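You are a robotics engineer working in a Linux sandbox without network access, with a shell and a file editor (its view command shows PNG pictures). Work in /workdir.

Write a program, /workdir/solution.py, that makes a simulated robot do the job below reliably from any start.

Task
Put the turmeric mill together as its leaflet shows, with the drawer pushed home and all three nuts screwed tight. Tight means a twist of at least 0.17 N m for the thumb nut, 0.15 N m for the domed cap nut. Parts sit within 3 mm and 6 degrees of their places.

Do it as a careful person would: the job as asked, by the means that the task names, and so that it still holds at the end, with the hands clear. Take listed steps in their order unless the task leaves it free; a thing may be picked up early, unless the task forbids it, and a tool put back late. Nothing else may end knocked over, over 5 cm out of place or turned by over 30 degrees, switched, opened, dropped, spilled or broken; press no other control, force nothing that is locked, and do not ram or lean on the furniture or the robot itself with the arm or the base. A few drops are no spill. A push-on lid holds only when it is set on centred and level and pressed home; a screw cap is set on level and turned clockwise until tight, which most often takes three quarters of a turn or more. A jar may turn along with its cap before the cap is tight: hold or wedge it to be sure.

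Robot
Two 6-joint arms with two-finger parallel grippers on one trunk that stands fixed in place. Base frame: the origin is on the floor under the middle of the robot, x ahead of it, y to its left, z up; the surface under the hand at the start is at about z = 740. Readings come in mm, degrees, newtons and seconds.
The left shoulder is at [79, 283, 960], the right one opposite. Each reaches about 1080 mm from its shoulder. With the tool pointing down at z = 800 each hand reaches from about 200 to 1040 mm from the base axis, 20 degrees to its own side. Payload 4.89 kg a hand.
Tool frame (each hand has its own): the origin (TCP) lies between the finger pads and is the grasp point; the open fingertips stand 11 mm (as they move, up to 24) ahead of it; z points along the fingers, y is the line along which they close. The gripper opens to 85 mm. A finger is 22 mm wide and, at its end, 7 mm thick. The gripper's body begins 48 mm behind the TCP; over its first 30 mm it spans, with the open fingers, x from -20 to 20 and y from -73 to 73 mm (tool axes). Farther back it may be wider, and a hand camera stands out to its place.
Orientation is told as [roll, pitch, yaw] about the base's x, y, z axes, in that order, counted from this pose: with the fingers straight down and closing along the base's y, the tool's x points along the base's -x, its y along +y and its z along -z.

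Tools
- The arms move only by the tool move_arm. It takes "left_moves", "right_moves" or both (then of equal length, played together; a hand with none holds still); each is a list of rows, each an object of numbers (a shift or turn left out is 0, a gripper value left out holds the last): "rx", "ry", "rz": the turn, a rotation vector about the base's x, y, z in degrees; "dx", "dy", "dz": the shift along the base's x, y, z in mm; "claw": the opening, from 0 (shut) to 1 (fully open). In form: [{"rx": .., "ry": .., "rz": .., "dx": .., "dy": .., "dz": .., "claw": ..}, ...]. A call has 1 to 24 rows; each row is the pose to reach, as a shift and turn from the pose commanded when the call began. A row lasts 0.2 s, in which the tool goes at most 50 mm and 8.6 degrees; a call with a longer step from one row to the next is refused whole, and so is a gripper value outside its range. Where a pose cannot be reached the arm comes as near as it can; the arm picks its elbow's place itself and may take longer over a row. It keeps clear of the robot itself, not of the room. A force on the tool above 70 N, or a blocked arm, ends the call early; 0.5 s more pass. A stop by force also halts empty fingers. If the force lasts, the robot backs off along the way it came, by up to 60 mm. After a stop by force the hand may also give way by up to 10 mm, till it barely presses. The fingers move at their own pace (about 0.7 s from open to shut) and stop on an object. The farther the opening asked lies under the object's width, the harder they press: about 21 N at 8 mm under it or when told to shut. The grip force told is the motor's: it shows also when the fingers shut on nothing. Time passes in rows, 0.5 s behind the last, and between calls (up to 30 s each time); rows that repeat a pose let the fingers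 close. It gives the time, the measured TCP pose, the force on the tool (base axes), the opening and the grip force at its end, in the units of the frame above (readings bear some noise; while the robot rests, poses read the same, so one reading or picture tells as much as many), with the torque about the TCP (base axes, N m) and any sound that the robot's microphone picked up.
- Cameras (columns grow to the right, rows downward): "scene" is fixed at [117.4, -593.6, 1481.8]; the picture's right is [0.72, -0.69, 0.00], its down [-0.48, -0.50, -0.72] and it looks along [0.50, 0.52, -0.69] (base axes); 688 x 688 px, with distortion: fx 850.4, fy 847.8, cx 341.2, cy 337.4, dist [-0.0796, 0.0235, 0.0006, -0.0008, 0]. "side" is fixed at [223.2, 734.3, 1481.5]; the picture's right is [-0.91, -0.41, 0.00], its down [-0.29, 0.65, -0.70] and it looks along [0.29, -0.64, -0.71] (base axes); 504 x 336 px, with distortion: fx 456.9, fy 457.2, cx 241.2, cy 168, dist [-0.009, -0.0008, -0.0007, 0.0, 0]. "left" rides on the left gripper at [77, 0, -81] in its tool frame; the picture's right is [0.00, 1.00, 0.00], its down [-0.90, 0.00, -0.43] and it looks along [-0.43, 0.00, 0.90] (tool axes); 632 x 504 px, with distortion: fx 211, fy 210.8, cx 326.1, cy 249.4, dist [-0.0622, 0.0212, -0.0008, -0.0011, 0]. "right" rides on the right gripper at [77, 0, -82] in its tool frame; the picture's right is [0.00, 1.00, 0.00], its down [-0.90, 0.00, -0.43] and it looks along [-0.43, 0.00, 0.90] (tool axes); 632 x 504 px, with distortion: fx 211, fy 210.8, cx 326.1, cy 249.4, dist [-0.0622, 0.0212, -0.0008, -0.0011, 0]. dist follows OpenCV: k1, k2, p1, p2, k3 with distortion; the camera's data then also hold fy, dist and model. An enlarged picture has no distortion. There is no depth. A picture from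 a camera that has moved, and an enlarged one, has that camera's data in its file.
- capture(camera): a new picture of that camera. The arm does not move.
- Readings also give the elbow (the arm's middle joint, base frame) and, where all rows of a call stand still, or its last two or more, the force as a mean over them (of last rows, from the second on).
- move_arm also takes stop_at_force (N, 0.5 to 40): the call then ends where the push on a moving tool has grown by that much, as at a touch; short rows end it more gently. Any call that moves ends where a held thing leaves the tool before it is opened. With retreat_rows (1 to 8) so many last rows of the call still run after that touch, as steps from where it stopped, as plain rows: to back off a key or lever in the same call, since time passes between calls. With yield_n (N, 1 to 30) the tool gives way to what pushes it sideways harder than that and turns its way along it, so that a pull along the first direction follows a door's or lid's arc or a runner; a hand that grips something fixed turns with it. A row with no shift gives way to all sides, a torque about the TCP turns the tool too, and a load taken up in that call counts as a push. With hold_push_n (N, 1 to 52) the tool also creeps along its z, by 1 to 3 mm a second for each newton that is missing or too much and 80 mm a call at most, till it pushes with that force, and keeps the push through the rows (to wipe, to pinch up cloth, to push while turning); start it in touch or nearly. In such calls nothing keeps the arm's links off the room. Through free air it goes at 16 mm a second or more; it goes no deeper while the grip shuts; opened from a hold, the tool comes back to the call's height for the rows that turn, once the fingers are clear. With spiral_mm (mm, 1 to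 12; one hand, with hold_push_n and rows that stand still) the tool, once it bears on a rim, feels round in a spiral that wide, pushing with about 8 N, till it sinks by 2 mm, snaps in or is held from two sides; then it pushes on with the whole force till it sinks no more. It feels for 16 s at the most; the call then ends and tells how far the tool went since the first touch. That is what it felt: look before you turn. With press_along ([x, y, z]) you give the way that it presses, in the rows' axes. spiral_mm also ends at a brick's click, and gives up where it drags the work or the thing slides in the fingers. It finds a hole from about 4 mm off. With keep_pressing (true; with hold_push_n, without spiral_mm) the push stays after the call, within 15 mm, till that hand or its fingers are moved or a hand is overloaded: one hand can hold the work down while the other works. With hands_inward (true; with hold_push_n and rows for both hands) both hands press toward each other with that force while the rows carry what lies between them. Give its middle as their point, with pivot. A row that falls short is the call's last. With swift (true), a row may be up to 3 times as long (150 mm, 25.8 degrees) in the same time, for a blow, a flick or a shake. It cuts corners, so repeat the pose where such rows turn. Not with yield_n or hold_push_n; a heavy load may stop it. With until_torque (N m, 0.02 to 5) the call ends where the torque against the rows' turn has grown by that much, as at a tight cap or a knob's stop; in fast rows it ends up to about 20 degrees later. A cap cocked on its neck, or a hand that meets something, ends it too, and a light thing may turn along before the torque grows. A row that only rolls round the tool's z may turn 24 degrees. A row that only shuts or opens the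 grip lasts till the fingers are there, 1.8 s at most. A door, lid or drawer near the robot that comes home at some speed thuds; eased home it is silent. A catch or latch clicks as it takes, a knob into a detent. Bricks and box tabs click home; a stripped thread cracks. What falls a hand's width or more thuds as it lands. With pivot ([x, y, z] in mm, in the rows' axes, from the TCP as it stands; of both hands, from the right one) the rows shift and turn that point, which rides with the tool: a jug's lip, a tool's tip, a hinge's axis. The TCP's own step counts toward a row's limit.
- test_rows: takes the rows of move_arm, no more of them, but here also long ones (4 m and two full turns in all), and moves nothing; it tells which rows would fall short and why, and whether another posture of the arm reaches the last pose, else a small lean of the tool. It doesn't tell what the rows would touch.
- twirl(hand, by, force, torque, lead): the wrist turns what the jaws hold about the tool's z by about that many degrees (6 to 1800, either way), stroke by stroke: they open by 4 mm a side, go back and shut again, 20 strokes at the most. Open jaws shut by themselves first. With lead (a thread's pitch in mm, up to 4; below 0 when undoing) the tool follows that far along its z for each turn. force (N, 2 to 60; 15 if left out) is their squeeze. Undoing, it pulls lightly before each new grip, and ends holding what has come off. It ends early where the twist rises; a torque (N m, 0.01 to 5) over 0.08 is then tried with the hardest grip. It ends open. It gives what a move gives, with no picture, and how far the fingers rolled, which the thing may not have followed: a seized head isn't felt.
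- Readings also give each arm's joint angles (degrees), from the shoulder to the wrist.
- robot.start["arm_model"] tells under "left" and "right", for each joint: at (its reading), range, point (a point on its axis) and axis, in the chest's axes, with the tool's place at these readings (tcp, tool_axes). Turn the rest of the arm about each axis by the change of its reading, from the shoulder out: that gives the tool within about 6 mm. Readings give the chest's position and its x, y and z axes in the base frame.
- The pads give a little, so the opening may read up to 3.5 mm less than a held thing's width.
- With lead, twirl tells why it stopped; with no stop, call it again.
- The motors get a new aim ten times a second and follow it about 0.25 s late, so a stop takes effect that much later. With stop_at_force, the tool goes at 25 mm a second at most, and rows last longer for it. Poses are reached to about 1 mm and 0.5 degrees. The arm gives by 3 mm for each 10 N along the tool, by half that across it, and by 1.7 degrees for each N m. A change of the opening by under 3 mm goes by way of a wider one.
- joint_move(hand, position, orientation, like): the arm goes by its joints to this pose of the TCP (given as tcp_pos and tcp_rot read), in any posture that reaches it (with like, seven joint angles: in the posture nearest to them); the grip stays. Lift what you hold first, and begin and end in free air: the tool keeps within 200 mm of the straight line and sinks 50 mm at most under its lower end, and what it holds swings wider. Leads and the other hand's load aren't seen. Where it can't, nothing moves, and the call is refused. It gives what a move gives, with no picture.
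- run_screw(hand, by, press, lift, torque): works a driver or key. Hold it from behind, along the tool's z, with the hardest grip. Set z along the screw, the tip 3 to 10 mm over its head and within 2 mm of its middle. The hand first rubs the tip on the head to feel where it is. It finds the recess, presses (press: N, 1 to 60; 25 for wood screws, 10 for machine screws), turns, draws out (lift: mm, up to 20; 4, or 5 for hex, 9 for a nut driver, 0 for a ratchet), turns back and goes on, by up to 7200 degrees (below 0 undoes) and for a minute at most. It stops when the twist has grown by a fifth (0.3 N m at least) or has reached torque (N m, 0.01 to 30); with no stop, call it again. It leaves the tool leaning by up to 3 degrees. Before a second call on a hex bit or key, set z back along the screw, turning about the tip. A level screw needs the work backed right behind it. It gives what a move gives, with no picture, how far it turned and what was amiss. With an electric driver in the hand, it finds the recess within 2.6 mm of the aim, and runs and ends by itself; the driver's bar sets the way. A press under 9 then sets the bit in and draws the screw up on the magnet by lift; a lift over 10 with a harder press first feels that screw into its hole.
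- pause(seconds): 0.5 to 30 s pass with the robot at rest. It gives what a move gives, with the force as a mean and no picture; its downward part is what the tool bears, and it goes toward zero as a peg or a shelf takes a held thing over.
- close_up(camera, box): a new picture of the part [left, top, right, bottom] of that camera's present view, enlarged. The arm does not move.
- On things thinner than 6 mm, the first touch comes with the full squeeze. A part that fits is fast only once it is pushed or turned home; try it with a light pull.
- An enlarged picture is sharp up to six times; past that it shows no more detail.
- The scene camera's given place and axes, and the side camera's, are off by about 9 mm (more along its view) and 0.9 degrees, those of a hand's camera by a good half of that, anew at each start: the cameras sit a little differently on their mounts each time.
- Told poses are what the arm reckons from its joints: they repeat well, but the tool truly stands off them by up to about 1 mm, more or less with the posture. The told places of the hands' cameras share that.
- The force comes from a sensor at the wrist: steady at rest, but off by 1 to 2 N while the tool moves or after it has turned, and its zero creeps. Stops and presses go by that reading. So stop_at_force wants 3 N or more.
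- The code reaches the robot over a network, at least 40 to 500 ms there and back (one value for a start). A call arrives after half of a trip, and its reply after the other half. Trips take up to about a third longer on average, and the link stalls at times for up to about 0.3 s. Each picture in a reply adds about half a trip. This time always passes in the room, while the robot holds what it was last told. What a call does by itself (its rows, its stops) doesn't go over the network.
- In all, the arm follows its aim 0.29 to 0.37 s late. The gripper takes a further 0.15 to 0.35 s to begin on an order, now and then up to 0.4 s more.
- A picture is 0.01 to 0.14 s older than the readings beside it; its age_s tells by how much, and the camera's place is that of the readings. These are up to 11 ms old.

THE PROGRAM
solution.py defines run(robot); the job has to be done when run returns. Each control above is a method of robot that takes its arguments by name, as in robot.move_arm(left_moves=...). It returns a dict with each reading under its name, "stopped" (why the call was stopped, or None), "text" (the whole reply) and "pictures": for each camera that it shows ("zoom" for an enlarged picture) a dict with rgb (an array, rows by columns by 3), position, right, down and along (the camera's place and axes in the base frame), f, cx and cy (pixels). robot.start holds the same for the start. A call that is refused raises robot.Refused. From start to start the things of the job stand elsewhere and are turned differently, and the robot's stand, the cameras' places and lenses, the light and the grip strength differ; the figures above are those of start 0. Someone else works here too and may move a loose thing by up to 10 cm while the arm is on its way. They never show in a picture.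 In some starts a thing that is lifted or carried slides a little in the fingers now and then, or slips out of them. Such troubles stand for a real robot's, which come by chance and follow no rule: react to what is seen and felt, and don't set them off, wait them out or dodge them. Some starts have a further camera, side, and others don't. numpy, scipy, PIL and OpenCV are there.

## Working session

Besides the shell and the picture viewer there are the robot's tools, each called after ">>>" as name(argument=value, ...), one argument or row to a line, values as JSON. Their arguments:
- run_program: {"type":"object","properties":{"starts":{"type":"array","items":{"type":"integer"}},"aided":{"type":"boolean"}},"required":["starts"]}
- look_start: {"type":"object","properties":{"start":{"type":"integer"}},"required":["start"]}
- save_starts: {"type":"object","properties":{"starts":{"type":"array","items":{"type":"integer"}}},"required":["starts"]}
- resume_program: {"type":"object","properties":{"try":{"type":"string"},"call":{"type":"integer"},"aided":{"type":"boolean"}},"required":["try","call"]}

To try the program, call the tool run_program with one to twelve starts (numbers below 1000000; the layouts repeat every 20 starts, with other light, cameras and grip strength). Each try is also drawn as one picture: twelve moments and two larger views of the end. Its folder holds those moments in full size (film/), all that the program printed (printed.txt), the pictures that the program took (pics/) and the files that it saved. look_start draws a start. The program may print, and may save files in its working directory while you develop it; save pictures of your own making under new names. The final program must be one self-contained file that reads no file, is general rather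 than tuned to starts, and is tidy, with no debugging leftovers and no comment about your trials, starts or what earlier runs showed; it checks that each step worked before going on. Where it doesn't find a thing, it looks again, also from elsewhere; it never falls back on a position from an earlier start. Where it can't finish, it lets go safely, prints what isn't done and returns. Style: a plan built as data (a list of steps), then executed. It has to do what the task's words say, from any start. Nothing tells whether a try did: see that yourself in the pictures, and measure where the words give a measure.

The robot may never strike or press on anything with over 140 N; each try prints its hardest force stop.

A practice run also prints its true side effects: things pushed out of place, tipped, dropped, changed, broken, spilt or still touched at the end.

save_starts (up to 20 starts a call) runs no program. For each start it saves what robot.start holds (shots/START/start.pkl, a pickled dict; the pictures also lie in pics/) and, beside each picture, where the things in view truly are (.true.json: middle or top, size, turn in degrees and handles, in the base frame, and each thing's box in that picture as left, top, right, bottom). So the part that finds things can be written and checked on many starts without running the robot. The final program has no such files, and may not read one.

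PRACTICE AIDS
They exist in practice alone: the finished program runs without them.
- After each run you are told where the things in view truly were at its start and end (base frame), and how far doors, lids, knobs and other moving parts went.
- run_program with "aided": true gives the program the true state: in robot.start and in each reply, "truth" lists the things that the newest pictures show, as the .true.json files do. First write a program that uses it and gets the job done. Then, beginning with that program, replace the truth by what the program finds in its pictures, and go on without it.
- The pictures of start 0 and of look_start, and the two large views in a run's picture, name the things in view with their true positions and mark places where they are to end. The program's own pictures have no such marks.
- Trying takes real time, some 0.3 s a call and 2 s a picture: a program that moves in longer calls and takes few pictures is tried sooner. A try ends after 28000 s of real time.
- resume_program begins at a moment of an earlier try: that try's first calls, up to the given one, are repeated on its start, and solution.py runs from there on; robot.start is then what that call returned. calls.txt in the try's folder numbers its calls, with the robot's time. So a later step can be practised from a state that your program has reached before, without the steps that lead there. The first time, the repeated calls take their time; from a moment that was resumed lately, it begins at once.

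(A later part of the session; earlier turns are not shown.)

```bash
cd /workdir/my; cat src/30_vision.py
```

```text
# ---------------------------------------------------------------- seeing

TALLEST = 270.0


def ramp(value, zero, one):
    return np.clip((value - zero) / (one - zero), 0, 1)


def sample(image, pixels, smooth=cv2.INTER_LINEAR):
    pixels = pixels.astype(np.float32)
    return cv2.remap(image, pixels[..., 0], pixels[..., 1], smooth)


def robust(errors, scale):
    """Errors reshaped so that a least-squares fit pays little heed to the large ones."""
    return np.sign(errors) * scale * np.sqrt(np.log1p((errors / scale) ** 2))


class View:
    """A picture from a hand's camera, with the tool's pose when it was taken."""

    def __init__(self, picture, tcp, opening, mount):
        self.rgb = picture['rgb']
        self.focal, self.middle = picture['f'], np.array([picture['cx'], picture['cy']])
        axes = np.column_stack([picture['right'], picture['down'], picture['along']])
        self.tool = Rotation.from_matrix(axes).as_matrix() @ CAMERA_AXES.T
        self.tcp, self.opening, self.mount = np.array(tcp, float), opening, mount

    def camera(self, mount=None):
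        mount = self.mount if mount is None else mount
        turn = Rotation.from_rotvec(mount[3:6], degrees=True).as_matrix()
        return self.tcp + self.tool @ (CAMERA_PLACE + mount[:3]), self.tool @ CAMERA_AXES @ turn

    def project(self, points, mount=None):
        eye, axes = self.camera(mount)
        seen = (points[..., :3] - eye) @ axes
        return seen[..., :2] / np.maximum(seen[..., 2:], 5.0) * self.focal + self.middle

    def scale(self, point):
        """Pixels to a millimetre at this point."""
        eye, axes = self.camera()
        return self.focal / max((point[:3] - eye) @ axes[:, 2], 5.0)

    def ground(self):
        """The stretch of table in the picture, as its lowest and highest x and y."""
        eye, axes = self.camera()
        rows, columns = self.rgb.shape[:2]
        corners = np.array([(0, 0), (columns, 0), (0, rows), (columns, rows)])
        rays = np.column_stack([(corners - self.middle) / self.focal, np.ones(4)]) @ axes.T
        spots = eye + rays * ((eye[2] - TABLE) / np.maximum(-rays[:, 2:], 0.6))
        return spots[:, :2].min(0), spots[:, :2].max(0)

    def cover(self, blocks, grow=0):
        """A mask of the pixels that these convex blocks take up."""
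        mask = np.zeros(self.rgb.shape[:2], np.uint8)
        for block in blocks:
            pixels = np.clip(self.project(block), -1e4, 1e4).astype(np.int32)
            cv2.fillConvexPoly(mask, cv2.convexHull(pixels), 1)
        return cv2.dilate(mask, np.ones((2 * grow + 1,) * 2, np.uint8))

    def unhidden(self, parts=()):
        """1 where neither a finger nor one of these parts is in the way, else 0."""
        blocks = [moved(block, self.tool, self.tcp) for block in gripper_blocks(self.opening)]
        blocks += [part.world(np.vstack([block, block * [1, 1, 0]])) for part in parts for block in part.shape.blocks]
        mask = 1 - self.cover(blocks, 3).astype(np.float32)
        mask[:4] = mask[-4:] = mask[:, :4] = mask[:, -4:] = 0
        return mask

    @cached_property
    def tones(self):
        """Brightness and two colour differences, weighted so that shadows make weak edges."""
        red, green, blue = cv2.split(cv2.GaussianBlur(np.sqrt(self.rgb.astype(np.float32) / 255), (0, 0), 0.8))
        return cv2.merge([(red + green + blue) * 0.58, (red - green) * 1.8, (green - blue) * 1.8])

    @cached_property
    def paints(self):
        """How much each pixel has of each paint, judged against the colour of the table's wood."""
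        red, green, blue = cv2.split(np.log(cv2.GaussianBlur(self.rgb.astype(np.float32), (0, 0), 1.0) + 8))
        redness, warmth = red - green, green - blue
        wood = (warmth > 0.25) & (warmth < 0.75) & (redness > 0.03) & (redness < 0.8 * warmth)
        if wood.mean() < 0.01:
            wood[:] = True
        redness = redness - float(np.median(redness[wood]))
        warmth = warmth / max(float(np.median(warmth[wood])), 0.25)
        light = green - float(np.median(green[wood]))
        brown = ramp(redness + 0.35 * (1 - warmth), 0.07, 0.14) * ramp(warmth, 0.25, 0.4)
        return {
            'grey': ramp(warmth, 0.72, 0.52) * ramp(light, -0.75, -0.45),
            'black': ramp(warmth, 0.8, 0.6) * ramp(light, -0.25, -0.5),
            'dark': ramp(warmth, 1.15, 0.9) * ramp(light, -0.15, -0.4),
            'brass': ramp(warmth, 1.3, 1.7),
            'brown': brown,
            'glare': ramp(np.minimum(red, blue), 5.3, 5.45),
            'wood': ramp(warmth, 0.58, 0.72) * ramp(warmth, 1.5, 1.3) * ramp(light, -0.9, -0.6) * (1 - brown),
        }

    def edge_profiles(self, samples, reach, mount=None):
        """Each sample's pixel and normal, and the strength of an edge at each offset along that normal."""
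        pixels = self.project(samples, mount)
        along = self.project(samples[:, :3] + 0.1 * samples[:, 3:], mount) - pixels
        along /= np.linalg.norm(along, axis=1, keepdims=True) + 1e-9
        normals = along[:, ::-1] * [-1, 1]
        offsets = np.arange(-np.ceil(reach) - 1, np.ceil(reach) + 1.1, 0.5)
        across = pixels[:, None] + normals[:, None] * offsets[:, None]
        tones = np.mean([sample(self.tones, across + along[:, None] * k, cv2.INTER_CUBIC) for k in range(-2, 3)], 0)
        return pixels, normals, offsets[1:-1], np.linalg.norm(tones[:, 2:] - tones[:, :-2], axis=2)

    def find_edges(self, samples, reach, mask, mount=None):
        """The clearest edge within reach of each sample: pixels, normals, and weights (0 where none shows)."""
        pixels, normals, offsets, strength = self.edge_profiles(samples, reach, mount)
        left, peak, right = strength[:, :-2], strength[:, 1:-1], strength[:, 2:]
        merit = peak * (peak >= left) * (peak >= right) * np.exp(-(offsets[1:-1] / reach) ** 2)
        pick = np.arange(len(samples)), merit.argmax(1)
        bend = np.minimum(left[pick] - 2 * peak[pick] + right[pick], -1e-9)
        shift = offsets[1:-1][pick[1]] + 0.25 * (left[pick] - right[pick]) / bend * (merit[pick] > 0)
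        weight = ramp(peak[pick], 0.008, 0.035) * (merit[pick] > 0) * sample(mask, pixels[None])[0]
        return pixels + normals * shift[:, None], normals, weight

    def edge_errors(self, samples, edges, mount=None):
        pixels, normals, weight = edges
        return ((self.project(samples, mount) - pixels) * normals).sum(1) * weight


def sweep(view, shape, edges, low, high, cell, yaws, mask, base):
    """How well the shape fits the picture at each cell between low and high: its best score and yaw there."""
    pad = int(shape.radius / cell) + 3
    columns, rows = ((high - low) / cell).astype(int) + 1
    xs, ys = low[0] + cell * np.arange(-pad, columns + pad), low[1] + cell * np.arange(-pad, rows + pad)
    blur = max(0.4 * cell * view.scale(at_height((low + high) / 2, base)), 0.3)
    layers = cv2.GaussianBlur(np.dstack([view.tones, view.paints[shape.paint]]), (0, 0), blur)
    stride = 3 if cell > 2 else 1
    edges, painted = edges[::stride], shape.painted[::stride]

    @cache
    def level(z):
        pixels = view.project(np.dstack(np.broadcast_arrays(xs[None], ys[:, None], base + z)))
        flat, seen = sample(layers, pixels), cv2.erode(sample(mask, pixels), np.ones((3, 3), np.uint8))
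        gx, gy = (cv2.Sobel(flat[..., :3], cv2.CV_32F, i, 1 - i) / 8 for i in (1, 0))
        straight, slanted = (gy * gy - gx * gx).sum(2), (-2 * gx * gy).sum(2)
        weight = seen / (np.hypot(straight, slanted) + 0.02 ** 2)
        return straight * weight, slanted * weight, flat[..., 3] * seen

    @cache
    def votes(z, direction):
        if direction is None:
            return level(z)[2] * (0.35 / len(painted))
        cosine, sine, _ = heading(2 * direction) * 0.65 / len(edges)
        return level(z)[0] * float(cosine) + level(z)[1] * float(sine)

    scores = np.zeros((len(yaws), rows, columns), np.float32)
    points = np.vstack([edges[:, :3], painted])
    directions = np.degrees(np.arctan2(edges[:, 4], edges[:, 3]))
    for total, yaw in zip(scores, yaws):
        spots = np.round((points @ spin(yaw).T)[:, :2] / cell).astype(int) + pad
        kinds = list(np.round((directions + yaw) / 15) * 15 % 180) + [None] * len(painted)
        for (column, row), z, kind in zip(spots, points[:, 2], kinds):
            total += votes(z, kind)[row:row + rows, column:column + columns]
    return scores.max(0), np.asarray(yaws, float)[scores.argmax(0)]


def fit_pose(view, samples_at, guess, spread, mask, reaches=(1.5, 0.8)):
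    """Adjusts the numbers in guess till the edge samples that they give lie on the picture's edges."""
    values = np.array(guess, float)
    scale = view.scale(samples_at(values).mean(0))
    for reach in reaches:
        reach = max(reach * scale, 1.5)
        edges = view.find_edges(samples_at(values), reach, mask)
        values = least_squares(lambda v: np.r_[robust(view.edge_errors(samples_at(v), edges), reach / 4),
                                               (v - guess) / spread], values, max_nfev=12).x
    return values


def support(view, samples, mask):
    """The share of the samples that lie on an edge, and the share that is in view."""
    slack = max(0.6 * view.scale(samples.mean(0)), 1.0)
    pixels, _, offsets, strength = view.edge_profiles(samples, 3 * slack)
    near = strength[:, np.abs(offsets) <= slack].max(1)
    seen = sample(mask, pixels[None])[0]
    clear = ramp(near, 0.01, 0.04) * ramp(near / (strength.max(1) + 1e-6), 0.3, 0.8)
    return float((clear * seen).sum() / max(seen.sum(), 1.0)), float(seen.mean())


def paint_share(view, paint, points, mask):
    pixels = view.project(points)[None]
    seen = sample(mask, pixels)
    return float((sample(view.paints[paint], pixels) * seen).sum() / max(seen.sum(), 1.0))


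def measure(view, guess, mask, slack=3.0):
    """The part as it stands in the picture, found within slack of the guess, with a score up to 1."""
    shape, z = guess.shape, guess.place[2]
    cell = max(0.6, slack / 12)
    turns = np.arange(-1.5 * slack, 1.51 * slack, 1.5 * cell) / shape.radius if shape.period else np.zeros(1)
    yaws = guess.yaw + np.degrees(turns)
    outline, low = shape.outline(guess.local(view.camera()[0])), guess.place[:2] - slack
    scores, best_yaws = sweep(view, shape, outline, low, low + 2 * slack, cell, yaws, mask, z)
    row, column = np.unravel_index(scores.argmax(), scores.shape)
    start = [*(low + cell * np.array([column, row])), best_yaws[row, column]]
    x, y, yaw = fit_pose(view, lambda v: moved(outline, spin(v[2]), [v[0], v[1], z]), start,
                         [3, 3, 3 if shape.period else 0.01], mask)
    part = Part(shape, np.array([x, y, z]), yaw)
    edges, seen = support(view, part.world(outline), mask)
    paint, glare = (paint_share(view, kind, part.world(shape.painted), mask) for kind in (shape.paint, 'glare'))
    part.clarity = edges * ramp(seen, 0.2, 0.6)
    part.score = part.clarity * (0.2 + 0.8 * ramp(paint + glare / 2, 0.1, 0.7))
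    return part


def peaks(view, shape, low, high, cell, mask, base, count):
    """Rough guesses at such a part between low and high, the likeliest first."""
    low, high = np.maximum(low, view.ground()[0]), np.minimum(high, view.ground()[1])
    if (high <= low).any():
        return
    yaws = np.arange(0, shape.period, 140 * cell / shape.radius) if shape.period else [0]
    scores, best_yaws = sweep(view, shape, shape.edges, low, high, cell, yaws, mask, base)
    for _ in range(count):
        row, column = np.unravel_index(scores.argmax(), scores.shape)
        if scores[row, column] > 0.2:
            place = at_height(low + cell * np.array([column, row]), base)
            yield Part(shape, place, best_yaws[row, column], float(scores[row, column]))
        cv2.circle(scores, (int(column), int(row)), int(15 / cell), 0, -1)


def find_part(views, shape, others, base, near=np.zeros(2), reach=2000.0):
    """The best match for such a part on the table, apart from the others, or None."""
    masks = [view.unhidden(others) for view in views]
    taken = cKDTree(np.vstack([part.world(part.shape.solid)[:, :2] for part in others] + [(1e4, 0)]))
    guesses = [guess for view, mask in zip(views, masks) for guess in
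               peaks(view, shape, near[:2] - reach, near[:2] + reach, 2.5 if shape.period else 1.3, mask, base, 4)]
    found, tried = [], []
    for guess in sorted(guesses, key=lambda guess: -guess.score):
        if len(tried) == 6 or any(gap(guess.place, old.place) < 4 and abs(wrap(guess.yaw - old.yaw)) < 9
                                  for old in tried):
            continue
        tried.append(guess)
        sights = []
        for view, mask in zip(views, masks):
            if sample(mask, view.project(guess.world(shape.edges))[None]).mean() > 0.6:
                part = measure(view, guess, mask, 4.0)
                around = paint_share(view, 'wood', part.world(shape.surround), mask)
                part.score *= 0.1 + 0.9 * ramp(around, 0.45, 0.8)
                sights.append(part)
        if sights:
            part = max(sights, key=lambda sight: sight.score)
            overlap = np.mean(taken.query(part.world(shape.solid)[:, :2])[0] < 3)
            part.score = (part.score + np.mean([sight.score for sight in sights])) / 2 * ramp(overlap, 0.6, 0.3)
            found.append(part)
    best = max(found, key=lambda part: part.score, default=None)
    return best if best and best.score > shape.match else None


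def find_strays(view, shape, others, base):
    """Spots with the part's paint on them and bare table round them, the clearest first."""
    cell, (low, high) = 2.0, view.ground()
    xs, ys = (np.arange(a, b, cell) for a, b in zip(low, high))
    pixels = view.project(np.dstack(np.broadcast_arrays(xs[None], ys[:, None], base + 10)))
    seen = sample(view.unhidden(others), pixels)
    paint, odd = sample(view.paints[shape.paint], pixels) * seen, (1 - sample(view.paints['wood'], pixels)) * seen
    wide = 2 * int(min(shape.rests[0].radius, 45) * 1.5 / cell) + 9
    scores = cv2.blur(paint, (7, 7)) * ramp(cv2.blur(odd, (wide, wide)), 0.7, 0.4)
    while scores.max() > 0.15:
        row, column = np.unravel_index(scores.argmax(), scores.shape)
        yield np.array([xs[column], ys[row], base])
        cv2.circle(scores, (int(column), int(row)), int(30 / cell), 0, -1)


def evidence(view, part, mask):
    """How much of the part's edges the picture shows, less how much of them it doesn't."""
    shape, eye = part.shape, part.local(view.camera()[0])
    samples = part.world(shape.round.outline(eye, 0) if shape.round and not shape.tilt else shape.outline(eye))
    slack, strengths = max(0.5 * view.scale(samples.mean(0)), 1.0), []
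    for ways in (samples[:, 3:], np.cross(samples[:, 3:], UP)):
        pixels, _, offsets, strength = view.edge_profiles(np.hstack([samples[:, :3], ways]), slack)
        strengths.append(strength[:, np.abs(offsets) <= slack].max(1) ** 2)
    along, across = strengths
    return float(((along - across) / (along + across + 0.015 ** 2) - 0.5) @ sample(mask, pixels[None])[0])


def find_resting(view, shape, near, others):
    """The part near this spot, in whichever way of resting explains most of a picture from straight above, or None."""
    mask, found = view.unhidden(others), []
    for rest in shape.rests:
        low, high = near[:2] - rest.radius - 5, near[:2] + rest.radius + 5
        for guess in peaks(view, rest, low, high, 1.0, mask, near[2], 1):
            turns = (0, 90, 180, 270) if rest.tilt % 180 else (0,)
            found += [measure(view, replace(guess, yaw=guess.yaw + turn), mask) for turn in turns]
    found = [part for part in found if part.score > part.shape.match]
    return max(found, key=lambda part: 50 * part.clarity + evidence(view, part, mask), default=None)


def find_box(view, near=np.zeros(2), reach=2000.0):
    """The box in a picture whose camera may sit a little off its told place, or None."""
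    mask = view.unhidden()
    for guess in peaks(view, BOX, near[:2] - reach, near[:2] + reach, 4.0, mask, TABLE, 1):
        pose = fit_pose(view, lambda v: moved(BOX.edges, spin(v[3]), v[:3]), [*guess.place, guess.yaw],
                        [20, 20, 20, 10], mask, (8, 4, 2, 1))
        box = Part(BOX, pose[:3], pose[3])
        edges, seen = support(view, box.world(BOX.edges), mask)
        box.score = edges * seen * paint_share(view, 'brown', box.world(BOX.painted), mask)
        if box.score > 0.3:
            return box
    return None


def calibrate(box_views, boxes, finger_view):
    """The camera's mount and the box, fitted to the edges of the box and of the open fingers."""
    def box_edges(values):
        return moved(BOX.edges, spin(values[9]), values[6:9])

    def errors(values):
        pairs = [(view, box_edges(values), found) for view, found in zip(box_views, edges)]
        pairs += [(finger_view, pads, pad_edges)] if pad_edges else []
        misses = [robust(view.edge_errors(samples, found, values[:6]), softness) for view, samples, found in pairs]
        return np.concatenate(misses + [values[:3] / 10, values[3:6] / 0.7, [(values[8] - TABLE) / 2]])

    pads = moved(PAD_EDGES, finger_view.tool, finger_view.tcp)
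    yaws = [boxes[0].yaw + wrap(box.yaw - boxes[0].yaw, 90) for box in boxes]
    edges = [view.find_edges(moved(BOX.edges, spin(yaw), box.place), 3, view.unhidden())
             for view, box, yaw in zip(box_views, boxes, yaws)]
    pad_edges, softness = None, 5.0
    values = least_squares(errors, np.r_[np.zeros(6), boxes[0].place[:2], TABLE, yaws[0]]).x
    for reach in (14, 7, 3, 2):
        edges = [view.find_edges(box_edges(values), 3, view.unhidden(), values[:6]) for view in box_views]
        pad_edges = finger_view.find_edges(pads, reach, np.ones(finger_view.rgb.shape[:2], np.float32), values[:6])
        softness = max(reach / 8, 0.4)
        values = least_squares(errors, values).x
    return values[:6], Part(BOX, values[6:9], values[9])


def opening_contrast(view, box):
    """How much less red the box's front wall is in the middle than at its ends; it is so where the drawer goes in."""
    def redness(x0, x1):
        wall = np.vstack([line((x0, -62, z), (x1, -62, z), 2) for z in (20, 25, 30, 35)])
        red, green, _ = np.median(sample(view.rgb, view.project(box.world(wall))[None])[0], 0) + 8.0
        return np.log(red / green)

    return float(min(redness(-56, -38), redness(38, 56)) - redness(-22, 22))


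def map_clutter(views, parts):
    """Points on top of whatever is neither bare table nor a part, taken to be higher the wider it is."""
    cell = 5.0
    grid = np.dstack(np.broadcast_arrays(np.arange(150, 1150, cell)[None], np.arange(-800, 800, cell)[:, None], TABLE))
    framed, shown, wood = np.zeros((3, *grid.shape[:2]))
    for view in views:
        pixels = view.project(grid)
        clear = sample(view.unhidden(parts), pixels) > 0.99
        framed += sample(view.unhidden(), pixels) > 0.99
        shown += clear
        wood += clear * sample(view.paints['wood'], pixels)
    clutter = ((framed == 0) | (wood < 0.5 * shown)).astype(np.uint8)
    for operation, size in ((cv2.MORPH_OPEN, 2), (cv2.MORPH_CLOSE, 9), (cv2.MORPH_OPEN, 5)):
        clutter = cv2.morphologyEx(clutter, operation, np.ones((size, size), np.uint8))
    count, regions, sizes, _ = cv2.connectedComponentsWithStats(1 - clutter)
    if count > 1:
        clutter = (regions != 1 + sizes[1:, cv2.CC_STAT_AREA].argmax()).astype(np.uint8)
    grid[..., 2] += np.minimum(20 + 2.6 * cell * cv2.distanceTransform(clutter, cv2.DIST_L2, 5), TALLEST)
    return grid[::2, ::2][clutter[::2, ::2] > 0]
```

```bash
cd /workdir/my; cat src/40_arm.py
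```

```text
# ---------------------------------------------------------------- the arms

FAST, GENTLE, CAREFUL = 45.0, 5.0, 2.0    # mm to a row
ARM_SPAN = 817.0
WRIST_TWIST = 166.0
MOST_ROWS = 24
UNDER_JOINT = disc(65, -58, step=18)


@dataclass(frozen=True)
class Pose:
    """A pose of a hand. Its camera trails the heading yaw; a positive pitch points the fingers that way."""
    place: np.ndarray
    yaw: float
    pitch: float = 0.0

    @cached_property
    def turn(self):
        return Rotation.from_euler('xyz', [0, -self.pitch, self.yaw], degrees=True)

    @cached_property
    def tool(self):
        return self.turn.as_matrix() * [-1, 1, -1]

    def shifted(self, shift):
        return replace(self, place=self.place + shift)

    def at(self, z):
        return replace(self, place=at_height(self.place, z))

    def toward(self, goal, share):
        return Pose(self.place + (goal.place - self.place) * share, self.yaw + (goal.yaw - self.yaw) * share,
                    self.pitch + (goal.pitch - self.pitch) * share)

    def angle_to(self, goal):
        return float(np.hypot(goal.yaw - self.yaw, goal.pitch - self.pitch))

    def steps_to(self, goal, step):
        count = int(max(np.linalg.norm(goal.place - self.place) / step, self.angle_to(goal) / 7.8)) + 1
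        return [self.toward(goal, (k + 1) / count) for k in range(count)]


@dataclass
class Hold:
    """A part in the fingers: its foot from the TCP, in axes that turn with the hand, and its yaw from the hand's."""
    part: Part
    offset: np.ndarray
    turn: float
    pitch: float
    rough: bool = False

    @classmethod
    def of(cls, part, pose):
        return cls(part, (part.place - pose.place) @ spin(pose.yaw), part.yaw - pose.yaw, pose.pitch)

    def part_at(self, pose):
        return Part(self.part.shape, pose.place + spin(pose.yaw) @ self.offset, pose.yaw + self.turn)

    def pose_for(self, place, yaw):
        """The hand's pose that gives the part this place and yaw."""
        return Pose(place - spin(yaw - self.turn) @ self.offset, yaw - self.turn, self.pitch)

    def body(self, pose):
        solid = self.part.shape.solid
        points = moved(np.vstack([solid, solid * [1, 1, 0]]), spin(self.turn), self.offset)
        return moved(points, replace(pose, pitch=pose.pitch - self.pitch).turn.as_matrix(), pose.place)

    def tipped(self):
        """The same hold on a fallen part, once the hand has leaned over to turn it toward upright."""
        shape = self.part.shape
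        angle = shape.next_tilt - shape.tilt
        waist = Pose(None, 0, angle).turn.apply(self.offset + shape.round.waist_height(shape.tilt) * UP)
        foot = waist + spin(self.turn) @ at_height(shape.foot, -shape.round.waist_height(shape.next_tilt))
        return Hold(Part(fallen(shape.upright, shape.next_tilt)), foot, self.turn - shape.lean, self.pitch + angle)


class Arm:
    """One arm with its gripper and camera. Keeps track of the pose that it was last told to take."""

    def __init__(self, robot, name, readings):
        self.robot, self.name, self.readings = robot, name, readings
        self.side = 1 if name == 'left' else -1
        self.shoulder = np.array(readings['chest position']) + robot.start['arm_model'][name]['point'][0]
        self.mount, self.table = np.zeros(6), TABLE
        self.hold, self.opening, self.parked, self.busy = None, FULL_OPEN, False, False
        self.lens = robot.start['pictures'][name]
        self.aim, self.turn = None, None
        self.adopt_pose()

    def read(self, what):
        return np.array(self.readings[f'{self.name}_{what}'], float)

    def call(self, control, **arguments):
        try:
            reply = getattr(self.robot, control)(**arguments)
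        except self.robot.Refused as refusal:
            raise Trouble(f'the robot refused {control}: {refusal}') from refusal
        self.readings.update(reply)
        return reply

    def measured_turn(self):
        return Rotation.from_euler('xyz', self.read('tcp_rot'), degrees=True)

    def measured(self):
        """The pose that the arm reads, with the yaw counted through whole turns as the wrist stands."""
        _, pitch, yaw = self.read('tcp_rot')
        joints = self.read('joint angles')
        rough = self.side * (joints[-1] - joints[0])
        return Pose(self.read('tcp_pos'), rough + wrap(yaw - rough), -pitch)

    def adopt_pose(self):
        self.aim, self.turn = self.measured(), self.measured_turn()

    def wrist(self, pose):
        """The arm's bearing in this pose, the way that its last link points, and the ends of its wrist's links."""
        last = pose.place - 242 * pose.tool[:, 2]
        reach = last - self.shoulder
        azimuth = bearing(reach) + self.side * np.degrees(np.arcsin(134 / max(np.hypot(*reach[:2]), 135)))
        across = heading(azimuth + 90)
        outward = np.cross(pose.tool[:, 2], across)
        outward /= np.linalg.norm(outward)
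        return azimuth, outward, (last, last - 100 * outward, last - 100 * outward + self.side * 134 * across)

    def posture(self, pose):
        """How much stretch the arm has left in this pose, its bearing, and how far its wrist is twisted."""
        azimuth, outward, links = self.wrist(pose)
        twist = bearing(-pose.tool[:, 0] @ np.column_stack([outward, np.cross(outward, pose.tool[:, 2])]))
        return ARM_SPAN - np.linalg.norm(links[-1] - self.shoulder), azimuth, twist

    def reaches(self, pose):
        stretch, _, twist = self.posture(pose)
        return (8 < stretch < 620 and abs(twist) < WRIST_TWIST and self.side * pose.place[1] > -240
                and self.wrist(pose)[2][-1][2] > TABLE + 110)

    def unwound(self, pose):
        """The same pose, with the yaw counted as the wrist has to take it."""
        _, azimuth, twist = self.posture(pose)
        return replace(pose, yaw=azimuth + twist + wrap(pose.yaw - azimuth - twist))

    def within_reach(self, pose):
        inward = heading(bearing(self.shoulder - pose.place))
        while self.posture(pose)[0] < 5 and gap(pose.place, self.shoulder) > 400:
            pose = pose.shifted(3 * inward)
        return pose

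    def hull(self, pose, opening):
        """Points on the hand in this pose, and under the wrist if the hand leans so far that the wrist is low."""
        points = [moved(hand_points(round(opening)), pose.tool, pose.place)]
        if abs(pose.pitch) > 40:
            points += [UNDER_JOINT + joint for joint in self.wrist(pose)[2]]
        return np.vstack(points)

    def body(self, pose, opening=None):
        """Points on the hand in this pose, and on what it holds."""
        points = self.hull(pose, self.opening if opening is None else opening)
        return points if self.hold is None else np.vstack([points, self.hold.body(pose)])

    def rows(self, poses, opening=None):
        grip = {} if opening is None else {'claw': opening / FULL_OPEN}
        steps = [np.r_[pose.place - self.aim.place, (pose.turn * self.turn.inv()).as_rotvec(degrees=True)]
                 for pose in poses]
        return [dict(zip(('dx', 'dy', 'dz', 'rx', 'ry', 'rz'), map(float, step)), **grip) for step in steps]

    def arrive(self, pose, free):
        """Notes the new aim. In free air the readings wear away what the bookkeeping has got wrong."""
        share = 0.3 if free else 0.0
        error = (self.measured_turn() * pose.turn.inv()).as_rotvec()
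        miss = self.read('tcp_pos') - pose.place
        if np.linalg.norm(miss) > 12 or np.degrees(np.linalg.norm(error)) > 5:
            self.adopt_pose()
            raise Trouble(f'the {self.name} arm fell short')
        self.aim, self.turn = pose.shifted(share * miss), Rotation.from_rotvec(share * error) * pose.turn

    def halted(self, goal):
        """Notes where a stop has left the aim, which is on the way to the goal unless the hand gave way."""
        now = self.measured()
        way = (goal.place - self.aim.place) / (np.linalg.norm(goal.place - self.aim.place) + 1e-9)
        on_way = self.aim.place + way * ((now.place - self.aim.place) @ way)
        if np.linalg.norm(now.place - on_way) < 1.2 and self.aim.angle_to(goal) < 0.7:
            self.aim = replace(self.aim, place=on_way)
        else:
            self.adopt_pose()

    def check_hold(self, since):
        if self.hold and self.read('width') < (7 if self.hold.rough else self.hold.part.shape.grip.width - 7):
            part, self.hold = self.hold.part, None
            part.lose((since + self.read('tcp_pos')) / 2)
            raise Trouble(f'the {part.shape.name} has slipped out of the fingers')

    def move(self, *goals, step=FAST, opening=None, feel=None):
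        """Goes through the goals in straight lines. With feel it stops at that force, and tells whether it did."""
        poses = [self.aim]
        for goal in goals:
            poses += poses[-1].steps_to(goal, step) + [goal] * (step == FAST)
        poses = [self.within_reach(pose) for pose in poses[1:]]
        guard = {} if feel is None else {'stop_at_force': feel}
        self.parked = False
        self.opening = self.opening if opening is None else opening
        for first in range(0, len(poses), MOST_ROWS):
            batch, since = poses[first:first + MOST_ROWS], self.aim.place
            stopped = self.call('move_arm', **{f'{self.name}_moves': self.rows(batch, opening)}, **guard)['stopped']
            if stopped:
                self.halted(batch[-1])
            else:
                self.arrive(batch[-1], free=step == FAST and first + MOST_ROWS >= len(poses))
            self.check_hold(since)
            if stopped and feel is None:
                raise Trouble(f'the {self.name} arm was stopped: {stopped}')
            if stopped:
                return True
        return False

    def open(self, opening):
        self.hold, self.opening = None, opening
        self.call('move_arm', **{f'{self.name}_moves': [{'claw': opening / FULL_OPEN}]})

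    def shut(self):
        self.call('move_arm', **{f'{self.name}_moves': [{'claw': 0.0}]})
        self.opening = float(self.read('width'))
        return self.opening

    def roll(self, yaw, opening, step=23.5, torque=None):
        """Sets the fingers, then turns the upright hand to this yaw. Tells whether the torque stopped it."""
        angle = yaw - self.aim.yaw
        count = int(abs(angle) / step) + 1
        rows = [{'claw': opening / FULL_OPEN}] + [{'rz': float(angle * k / count)} for k in range(1, count + 1)]
        guard = {} if torque is None else {'until_torque': torque}
        stopped = self.call('move_arm', **{f'{self.name}_moves': rows}, **guard)['stopped']
        self.hold, self.opening = None, float(self.read('width'))
        if stopped:
            self.call('pause', seconds=0.5)
            self.adopt_pose()
            if torque is None or 'torque' not in stopped:
                raise Trouble(f'the {self.name} hand was stopped: {stopped}')
        else:
            self.aim, self.turn = replace(self.aim, yaw=yaw), Rotation.from_euler('z', angle, degrees=True) * self.turn
        return bool(stopped)

    def twist(self, readings=1):
        """The torque about the upright that the wrist feels, as the mean of so many readings."""
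        twists = [self.read('ft_torque')[2]]
        while len(twists) < readings:
            self.call('pause', seconds=0.5)
            twists.append(self.read('ft_torque')[2])
        return float(np.mean(twists))

    def view(self, window):
        picture = self.call('close_up', camera=self.name, box=[int(edge) for edge in window])['pictures']['zoom']
        return View(picture, self.read('tcp_pos'), float(self.read('width')), self.mount)

    def look_at(self, points):
        """A picture, enlarged so far that it just holds these points."""
        pose = self.measured()
        seen = (points - pose.place - pose.tool @ (CAMERA_PLACE + self.mount[:3])) @ pose.tool @ CAMERA_AXES
        size = np.array(self.lens['rgb'].shape[1::-1])
        pixels = seen[:, :2] / np.maximum(seen[:, 2:], 5) * self.lens['f'] + [self.lens['cx'], self.lens['cy']]
        low, high = np.clip(pixels.min(0) - 8, 0, size), np.clip(pixels.max(0) + 8, 0, size)
        span = size * np.clip(((high - low) / size).max(), 0.2, 0.9)
        corner = np.clip((low + high - span) / 2, 0, size - span)
        return self.view([*corner, *(corner + span)])


def move_both(goals, opening=None):
    """Moves several arms at once through free air, each straight to its goal."""
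    count = max(len(arm.aim.steps_to(goal, FAST)) for arm, goal in goals.items())
    starts = {arm: arm.aim for arm in goals}
    for first in range(0, count + 1, MOST_ROWS):
        shares = np.minimum(np.arange(first + 1, min(first + MOST_ROWS, count + 1) + 1) / count, 1)
        paths = {arm: [starts[arm].toward(goal, share) for share in shares] for arm, goal in goals.items()}
        rows = {f'{arm.name}_moves': arm.rows(path, opening) for arm, path in paths.items()}
        stopped = next(iter(goals)).call('move_arm', **rows)['stopped']
        for arm, path in paths.items():
            arm.parked, arm.opening = False, arm.opening if opening is None else opening
            arm.adopt_pose() if stopped else arm.arrive(path[-1], free=shares[-1] == 1)
        if stopped:
            raise Trouble(f'the arms were stopped: {stopped}')
```

```bash
cd /workdir/my; cat src/50_bench.py
```

```text
# ---------------------------------------------------------------- finding, fetching and setting down

HIGH = TABLE + 300
SURVEY_WINDOW = (168, 30, 484, 282)
FINGER_WINDOW = (186, 230, 466, 454)
SURVEY_STOPS = (477, 637, 797)
LOOK_HEIGHT = 75.0
LEAST_ROOM, GOOD_ROOM = 4.5, 13.0
IMPOSSIBLE = -np.inf


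def clearance(points, obstacles):
    """The least distance, up to 30, from the points to the columns under the obstacle points."""
    near = ((obstacles[:, :2] > points[:, :2].min(0) - 30) & (obstacles[:, :2] < points[:, :2].max(0) + 30)).all(1)
    obstacles = obstacles[near & (obstacles[:, 2] > points[:, 2].min() - 30)].astype(np.float32)
    if not len(obstacles):
        return 30.0
    points = points[points[:, 2] < obstacles[:, 2].max() + 30].astype(np.float32)
    x, y, z = (points[:, i, None] - obstacles[:, i] for i in range(3))
    return float(np.sqrt(min((x * x + y * y + np.maximum(z, 0) ** 2).min(), 900.0)))


def any_use(arm, hold):
    return 0.0


def can_tip(arm, hold):
    return 0.0 if hold.pitch > 0 else IMPOSSIBLE


@dataclass
class Grasp:
    merit: float
    room: float
    arm: Arm
    part: Part
    grip: Grip
    turn: float

    def pose(self):
        yaw = self.part.yaw + self.turn
        return self.arm.unwound(Pose(self.part.point(*self.grip.spot) + self.grip.ahead * heading(yaw), yaw, self.grip.pitch))


class Bench:
    """What is known of the table and the parts on it, and the ways to move among them.

    A `use` is a function that tells how well an arm, with a given hold on a part, could do what comes next.
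    """

    def __init__(self, robot):
        readings = dict(robot.start)
        self.arms = [Arm(robot, name, readings) for name in ('left', 'right')]
        self.box, self.parts = None, [Part(shape) for shape in LOOSE_PARTS]
        self.views, self.clutter, self.keep_free = [], np.zeros((0, 3)), np.zeros((0, 3))

    def other(self, arm):
        return next(other for other in self.arms if other is not arm)

    def loose(self, shape=None):
        return [part for part in self.parts if not part.fitted and shape in (None, part.shape.rests[0])]

    def standing(self, *skip):
        """The box and the parts whose places are known, but for these and any in a hand."""
        skip += tuple(arm.hold.part for arm in self.arms if arm.hold)
        return [part for part in [self.box] + self.parts if part and part.place is not None and part not in skip]

    def obstacles(self, arm, *skip):
        other = self.other(arm)
        points = [self.clutter] + [part.world(part.shape.solid) for part in self.standing(*skip)]
        return np.vstack(points + [other.body(other.aim)] * other.busy)

    # Moving about

    def safe_height(self, arm, poses, opening):
        """The lowest height of the TCP at which the hand and its load pass over everything in these poses."""
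        def cells(points):
            return tuple(np.clip(np.round((points[:, :2] + [0, 1000]) / 5).astype(int), 0, 399).T)

        tops, obstacles = np.full((400, 400), TABLE, np.float32), self.obstacles(arm)
        np.maximum.at(tops, cells(obstacles), obstacles[:, 2])
        tops = cv2.dilate(tops, cv2.getStructuringElement(cv2.MORPH_ELLIPSE, (9, 9)))
        bodies = [(pose, arm.body(pose, width)) for pose in poses for width in {arm.opening, opening}]
        return max(pose.place[2] + (tops[cells(body)] - body[:, 2]).max() + 16 for pose, body in bodies)

    def travel(self, arm, goal, opening=None, alone=True):
        """Takes the hand up, across and down to a pose in free air."""
        other = self.other(arm)
        if alone and not (other.parked or other.busy):
            self.park(other)
        goal = arm.unwound(goal)
        z = self.safe_height(arm, [arm.aim] + arm.aim.steps_to(goal, 20), opening)
        if gap(arm.aim.place, goal.place) < 5 and arm.aim.angle_to(goal) < 3 and opening in (None, arm.opening):
            z = TABLE
        corners = [arm.aim.at(z)] * bool(z > arm.aim.place[2]) + [goal.at(z)] * bool(z > goal.place[2])
        if opening is not None and z > arm.aim.place[2]:
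            arm.move(corners.pop(0))
        arm.move(*corners, goal, opening=opening)

    def park(self, arm):
        self.travel(arm, Pose(np.array([450, 470 * arm.side, HIGH]), 0), alone=False)
        arm.parked = True

    # Looking

    def survey(self):
        """Pictures of the whole table, taken by both hands from high up."""
        self.views = []
        for x in SURVEY_STOPS:
            move_both({arm: Pose(np.array([x, 210 * arm.side, HIGH]), 0) for arm in self.arms}, FULL_OPEN)
            self.views += [arm.view(SURVEY_WINDOW) for arm in self.arms]
        move_both({arm: Pose(np.array([450, 470 * arm.side, HIGH]), 0) for arm in self.arms})
        for arm in self.arms:
            arm.parked = True

    def more_views(self, near=None):
        """New pictures from high up, one at a time, beginning over the given point."""
        spots = [(x, y) for y in (0, -210, 210, -420, 420) for x in (400, 560, 720)]
        if near is not None:
            spots = [near[:2] - [20, 0]] + sorted(spots, key=lambda spot: gap(spot, near))
        for yaw in (0, 90):
            for spot in spots:
                poses = {arm: Pose(at_height(np.array(spot) + 77 * heading(yaw * arm.side)[:2], HIGH), yaw * arm.side)
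                         for arm in self.arms if not arm.busy}
                poses = {arm: arm.within_reach(pose) for arm, pose in poses.items() if arm.side * spot[1] > -220}
                if poses:
                    arm = max(poses, key=lambda arm: arm.side * spot[1] + 150 * (not arm.parked))
                    self.travel(arm, poses[arm], FULL_OPEN)
                    yield arm, arm.view(SURVEY_WINDOW)

    def inspect(self, part, spot):
        """Looks straight down on a spot, and tells whether the part lies there."""
        options = [(arm, Pose(at_height(spot, TABLE + 120) + 77 * heading(yaw), yaw))
                   for arm in self.arms for yaw in range(-135, 136, 45) if not arm.busy]
        options = [(arm, pose.at(max(pose.place[2], self.safe_height(arm, [pose], FULL_OPEN)))) for arm, pose in options]
        options = [(arm, pose) for arm, pose in options if arm.reaches(pose)]
        if not options:
            return False
        arm, pose = min(options, key=lambda option: option[1].place[2] + 40 * option[0].parked
                        + abs(option[1].yaw - option[0].aim.yaw) / 5)
        self.travel(arm, pose, FULL_OPEN)
        reach = 2 * max(rest.radius for rest in part.shape.rests) + 10
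        view = arm.look_at(spot + disc(reach, 0, step=reach))
        found = find_resting(view, part.shape, at_height(spot, arm.table), self.standing())
        if found:
            part.shape, part.place, part.yaw = found.shape, found.place, found.yaw
        return found is not None

    def search(self, part):
        """Looks about till the part is found, standing or fallen over, beginning where it was last."""
        tried = []
        for arm, view in islice(self.more_views(part.last), 5 if any(arm.busy for arm in self.arms) else None):
            found = find_part([view], part.shape.rests[0], self.standing(), arm.table)
            strays = (spot for spot in find_strays(view, part.shape, self.standing(), arm.table)
                      if clearance(spot[None], self.clutter) > 8)
            spots = chain([found.place] if found else [], strays)
            for spot in islice((spot for spot in spots if all(gap(spot, old) > 15 for old in tried)), 3):
                tried.append(spot)
                if self.inspect(part, spot):
                    return
        raise Missing(f'the {part.shape.name} is nowhere to be seen')

    def find_lost(self):
        for part in self.loose():
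            if part.place is None:
                self.search(part)

    def find_box(self):
        self.survey()
        boxes = [box for box in map(find_box, self.views) if box]
        extra = (find_box(view) for _, view in self.more_views())
        self.box = max(boxes, key=lambda box: box.score) if boxes else next(filter(None, extra), None)
        if self.box is None:
            raise Trouble('the box is nowhere to be seen')
        self.box.place[2] = TABLE

    def calibrate_cameras(self):
        """Finds how each camera really sits on its hand, and the table's height as that arm reckons it."""
        for arm in self.arms:
            views, boxes = [], []
            for yaw in (40, -60):
                self.travel(arm, Pose(self.box.place + 190 * UP, yaw * arm.side), FULL_OPEN)
                views.append(arm.view((166, 72, 486, 327)))
                boxes.append(find_box(views[-1], self.box.place, 130))
                if boxes[-1] is None:
                    self.find_box()
                    raise Trouble('the box was not where it had been')
                self.box.place[:2] = boxes[-1].place[:2]
            self.park(arm)
            fingers = arm.view(FINGER_WINDOW)
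            arm.mount[:], box = calibrate(views, boxes, fingers)
            if min(support(view, box.world(BOX.edges), view.unhidden())[0] for view in views) < 0.75:
                arm.mount[:] = 0
                raise Trouble(f'the pictures of the {arm.name} camera do not agree')
            self.box, arm.table = box, box.place[2]
            self.views += views

    def find_front(self):
        """Looks at the box's faces till it finds the one with the drawer's opening."""
        faces = [Part(BOX, self.box.place, self.box.yaw + turn) for turn in (0, 90, 180, 270)]
        for face in sorted(faces, key=lambda face: -abs(heading(face.yaw)[1] - 0.1)):
            eye = face.point(0, -190, 250)
            poses = [(arm, arm.unwound(Pose(eye + 77 * heading(face.yaw + turn), face.yaw + turn)))
                     for arm in self.arms for turn in (0, 45, 90, 135, 180)]
            arm, pose = min(((arm, pose) for arm, pose in poses if arm.reaches(pose)),
                            key=lambda option: abs(option[1].yaw) - option[0].side * eye[1])
            self.travel(arm, pose, FULL_OPEN)
            view = arm.look_at(face.world(slab(-80, 80, -80, 0, BOX_TOP, 40)))
            self.views.append(view)
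            if opening_contrast(view, face) > 0.08:
                self.box.yaw = wrap(face.yaw)
                return
        raise Trouble('no face of the box shows an opening')

    def find_parts(self):
        for part in self.loose():
            found = find_part(self.views, part.shape, self.standing(part), self.box.place[2])
            if found:
                part.place, part.yaw = found.place, found.yaw
        self.clutter = map_clutter(self.views, self.standing())
        for part in self.loose():
            if part.place is None:
                self.search(part)
                self.clutter = self.clutter[np.hypot(*(self.clutter - part.place).T[:2]) > part.shape.radius + 40]

    def track_box(self, arm, view, hiding=()):
        """Measures the box anew, and with it what is fitted. Tells whether it was still about where it had been."""
        fitted = [part for part in self.parts if part.fitted]
        guess = Part(BOX, at_height(self.box.place, arm.table), self.box.yaw)
        box = measure(view, guess, view.unhidden([part for part in fitted if part.shape is not DRAWER] + list(hiding)), 4.0)
        stayed = box.score > 0.3
        if not stayed:
            box = find_box(view, guess.place, 130)
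            if box is None:
                return False
            box.place[2], box.yaw = arm.table, guess.yaw + wrap(box.yaw - guess.yaw, 90)
        for part in fitted:
            part.place, part.yaw = box.world(self.box.local(part.place))[0], part.yaw + box.yaw - self.box.yaw
        self.box = box
        return stayed

    def look_at_box(self, arm, yaw):
        for height in (215, 300, 300):
            pose = arm.unwound(Pose(self.box.place + height * UP, yaw))
            self.travel(arm, arm.within_reach(pose.at(max(pose.place[2], self.safe_height(arm, [pose], None)))))
            hiding = [arm.hold.part_at(arm.aim)] if arm.hold else []
            if self.track_box(arm, arm.look_at(self.box.world(disc(0.5 * height, BOX_TOP, step=50))), hiding):
                return
        raise Trouble('the box is not where it had been')

    # Fetching

    def best_grasp(self, part, use, rough=False):
        """The arm and the turn of the hand that suit the part, its neighbours and its use best, or None."""
        options, grips = [], part.shape.grips + (part.shape.rough_grips if rough else ())
        for arm in [arm for arm in self.arms if not arm.busy]:
            obstacles = self.obstacles(arm, part)
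            for grasp in (Grasp(0.0, 0.0, arm, part, grip, turn) for grip in grips for turn in grip.turns):
                pose = grasp.pose()
                above = pose.shifted(LOOK_HEIGHT * UP)
                grasp.merit = use(arm, Hold.of(part, pose)) if arm.reaches(pose) and arm.reaches(above) else IMPOSSIBLE
                if grasp.merit > IMPOSSIBLE:
                    grasp.room = clearance(arm.hull(pose, grasp.grip.opening), obstacles)
                    grasp.merit += (min(grasp.room, GOOD_ROOM) - (grasp.room < LEAST_ROOM) * (65 - 10 * grasp.room)
                                    + min(arm.posture(above)[0], 100) / 40 + min(arm.side * part.place[1], 0) / 100
                                    - abs(pose.yaw - arm.aim.yaw) / 120 - 0.5 * arm.parked - 6 * grasp.grip.rough)
                    options.append(grasp)
        return max(options, key=lambda grasp: grasp.merit, default=None)

    def handy(self, part, use):
        grasp = self.best_grasp(part, use)
        return grasp is not None and grasp.room >= LEAST_ROOM

    def pick(self, grasp):
        """Looks at the part from close by and takes it. Tells whether it is in the hand."""
        arm, part, grip = grasp.arm, grasp.part, grasp.grip
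        part.place[2] = arm.table
        self.travel(arm, grasp.pose().shifted(LOOK_HEIGHT * UP), grip.opening)
        view = arm.look_at(part.world(np.vstack([part.shape.solid, part.shape.surround])))
        seen = measure(view, part, view.unhidden(), 8.0)
        if seen.score < part.shape.match:
            part.lose(part.place)
            return False
        stayed = gap(seen.place, part.place) < 6
        part.place, part.yaw = seen.place, seen.yaw
        if not stayed:
            return False
        pose = grasp.pose()
        above = pose.at(arm.aim.place[2])
        arm.move(above)
        if not arm.move(pose, step=GENTLE, feel=5):
            pose = replace(pose, place=arm.read('tcp_pos'))
            if abs(arm.shut() - grip.width) < 2.5 or grip.rough and arm.opening > 9:
                arm.hold = replace(Hold.of(part, pose), rough=grip.rough)
                arm.hold.offset[1] = -(spin(arm.hold.turn) @ grip.spot)[1]
                return True
            arm.open(grip.opening)
        arm.move(above)
        return False

    def fetch(self, parts, use):
        """Takes one of these parts so that it can be used, first standing it up or making room if need be."""
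        for _ in range(14):
            self.find_lost()
            lying = [part for part in parts if part.shape.tilt][:1]
            wanted, need = (lying, can_tip) if lying else (parts, use)
            grasps = [grasp for grasp in (self.best_grasp(part, need) for part in wanted) if grasp]
            grasp = max(grasps, key=lambda grasp: grasp.merit, default=None)
            if grasp is None or grasp.room < LEAST_ROOM:
                if self.make_room(grasp.part if grasp else wanted[0], need):
                    continue
            if grasp is None:
                raise Missing(f'the {parts[0].shape.name} is out of reach')
            if self.pick(grasp):
                if not lying:
                    return grasp.arm
                self.tip_over(grasp.arm, use)
        raise Missing(f'the {parts[0].shape.name} could not be taken')

    def tip_over(self, arm, use):
        """Sets a fallen part down again with the hand leaning the other way, which turns it toward upright."""
        part, hold = arm.hold.part, arm.hold.tipped()
        part.shape, arm.hold = hold.part.shape, replace(hold, part=part)
        self.set_down(arm, can_tip if part.shape.tilt else use)
        if not part.shape.tilt:
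            part.lose(part.place)
            self.inspect(part, part.last)

    def make_room(self, part, use):
        """Moves the part, or else a neighbour that hems it in, to a free spot. Tells whether anything was moved."""
        solid = part.world(part.shape.solid * [1, 1, 0])
        neighbours = [other for other in self.standing(part, self.box) if not other.fitted
                      and gap(other.place, part.place) < other.shape.radius + part.shape.radius + 50]
        neighbours.sort(key=lambda other: clearance(solid, other.world(other.shape.solid)))
        grasps = [grasp for grasp in (self.best_grasp(other, any_use, rough=True) for other in [part] + neighbours) if grasp]
        grasp = max(grasps, key=lambda grasp: min(grasp.room, LEAST_ROOM), default=None)
        if grasp is None or grasp.room < 1:
            return False
        if self.pick(grasp):
            self.set_down(grasp.arm, *((use,) if grasp.part is part else (any_use, part)))
        return True

    def free_pose(self, arm, use, away_from):
        """The nearest pose in which the held part stands free on the table and can be taken again for its use."""
        hold, shape = arm.hold, arm.hold.part.shape
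        obstacles, here = self.obstacles(arm), hold.part_at(arm.aim)
        taken = cKDTree(np.vstack([obstacles, self.keep_free])[:, :2])
        spots = [np.array([x, self.box.place[1] + y, arm.table]) for x in range(330, 800, 20) for y in range(-340, 341, 20)]
        if away_from:
            spots = [spot for spot in spots if gap(spot, away_from.place) > shape.radius + away_from.shape.radius + 60]
        for margin in (35, 18):
            for spot in sorted(spots, key=lambda spot: gap(spot, here.place) + 0.3 * gap(spot, self.box.place)):
                for turn in (0, 45, -45, 90, -90, 135, -135, 180) if taken.query(spot[:2])[0] > margin else ():
                    part, pose = Part(shape, spot, here.yaw + turn), arm.unwound(hold.pose_for(spot, here.yaw + turn))
                    if (taken.query(part.world(shape.solid)[:, :2])[0].min() > margin
                            and arm.reaches(pose) and arm.reaches(pose.shifted(LOOK_HEIGHT * UP))
                            and clearance(arm.hull(pose, shape.grip.opening), obstacles) > 10):
                        grasp = self.best_grasp(part, use)
                        if grasp and grasp.room > 10:
                            return pose
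                        if not shape.period:
                            break
        raise Missing(f'there is no free spot for the {shape.name}')

    def set_down(self, arm, use=any_use, away_from=None):
        pose, rough = self.free_pose(arm, use, away_from), arm.hold.rough
        self.travel(arm, pose.shifted(25 * UP))
        arm.move(pose.shifted(-3 * UP), step=CAREFUL, feel=4)
        part = self.let_go(arm)
        part.place[2] = arm.table
        if rough:
            part.lose(part.place)
        arm.move(arm.aim.shifted(LOOK_HEIGHT * UP))

    @staticmethod
    def let_go(arm):
        part, now = arm.hold.part, arm.hold.part_at(replace(arm.aim, place=arm.read('tcp_pos')))
        part.place, part.yaw = now.place, now.yaw
        arm.open(part.shape.grip.opening)
        return part
```

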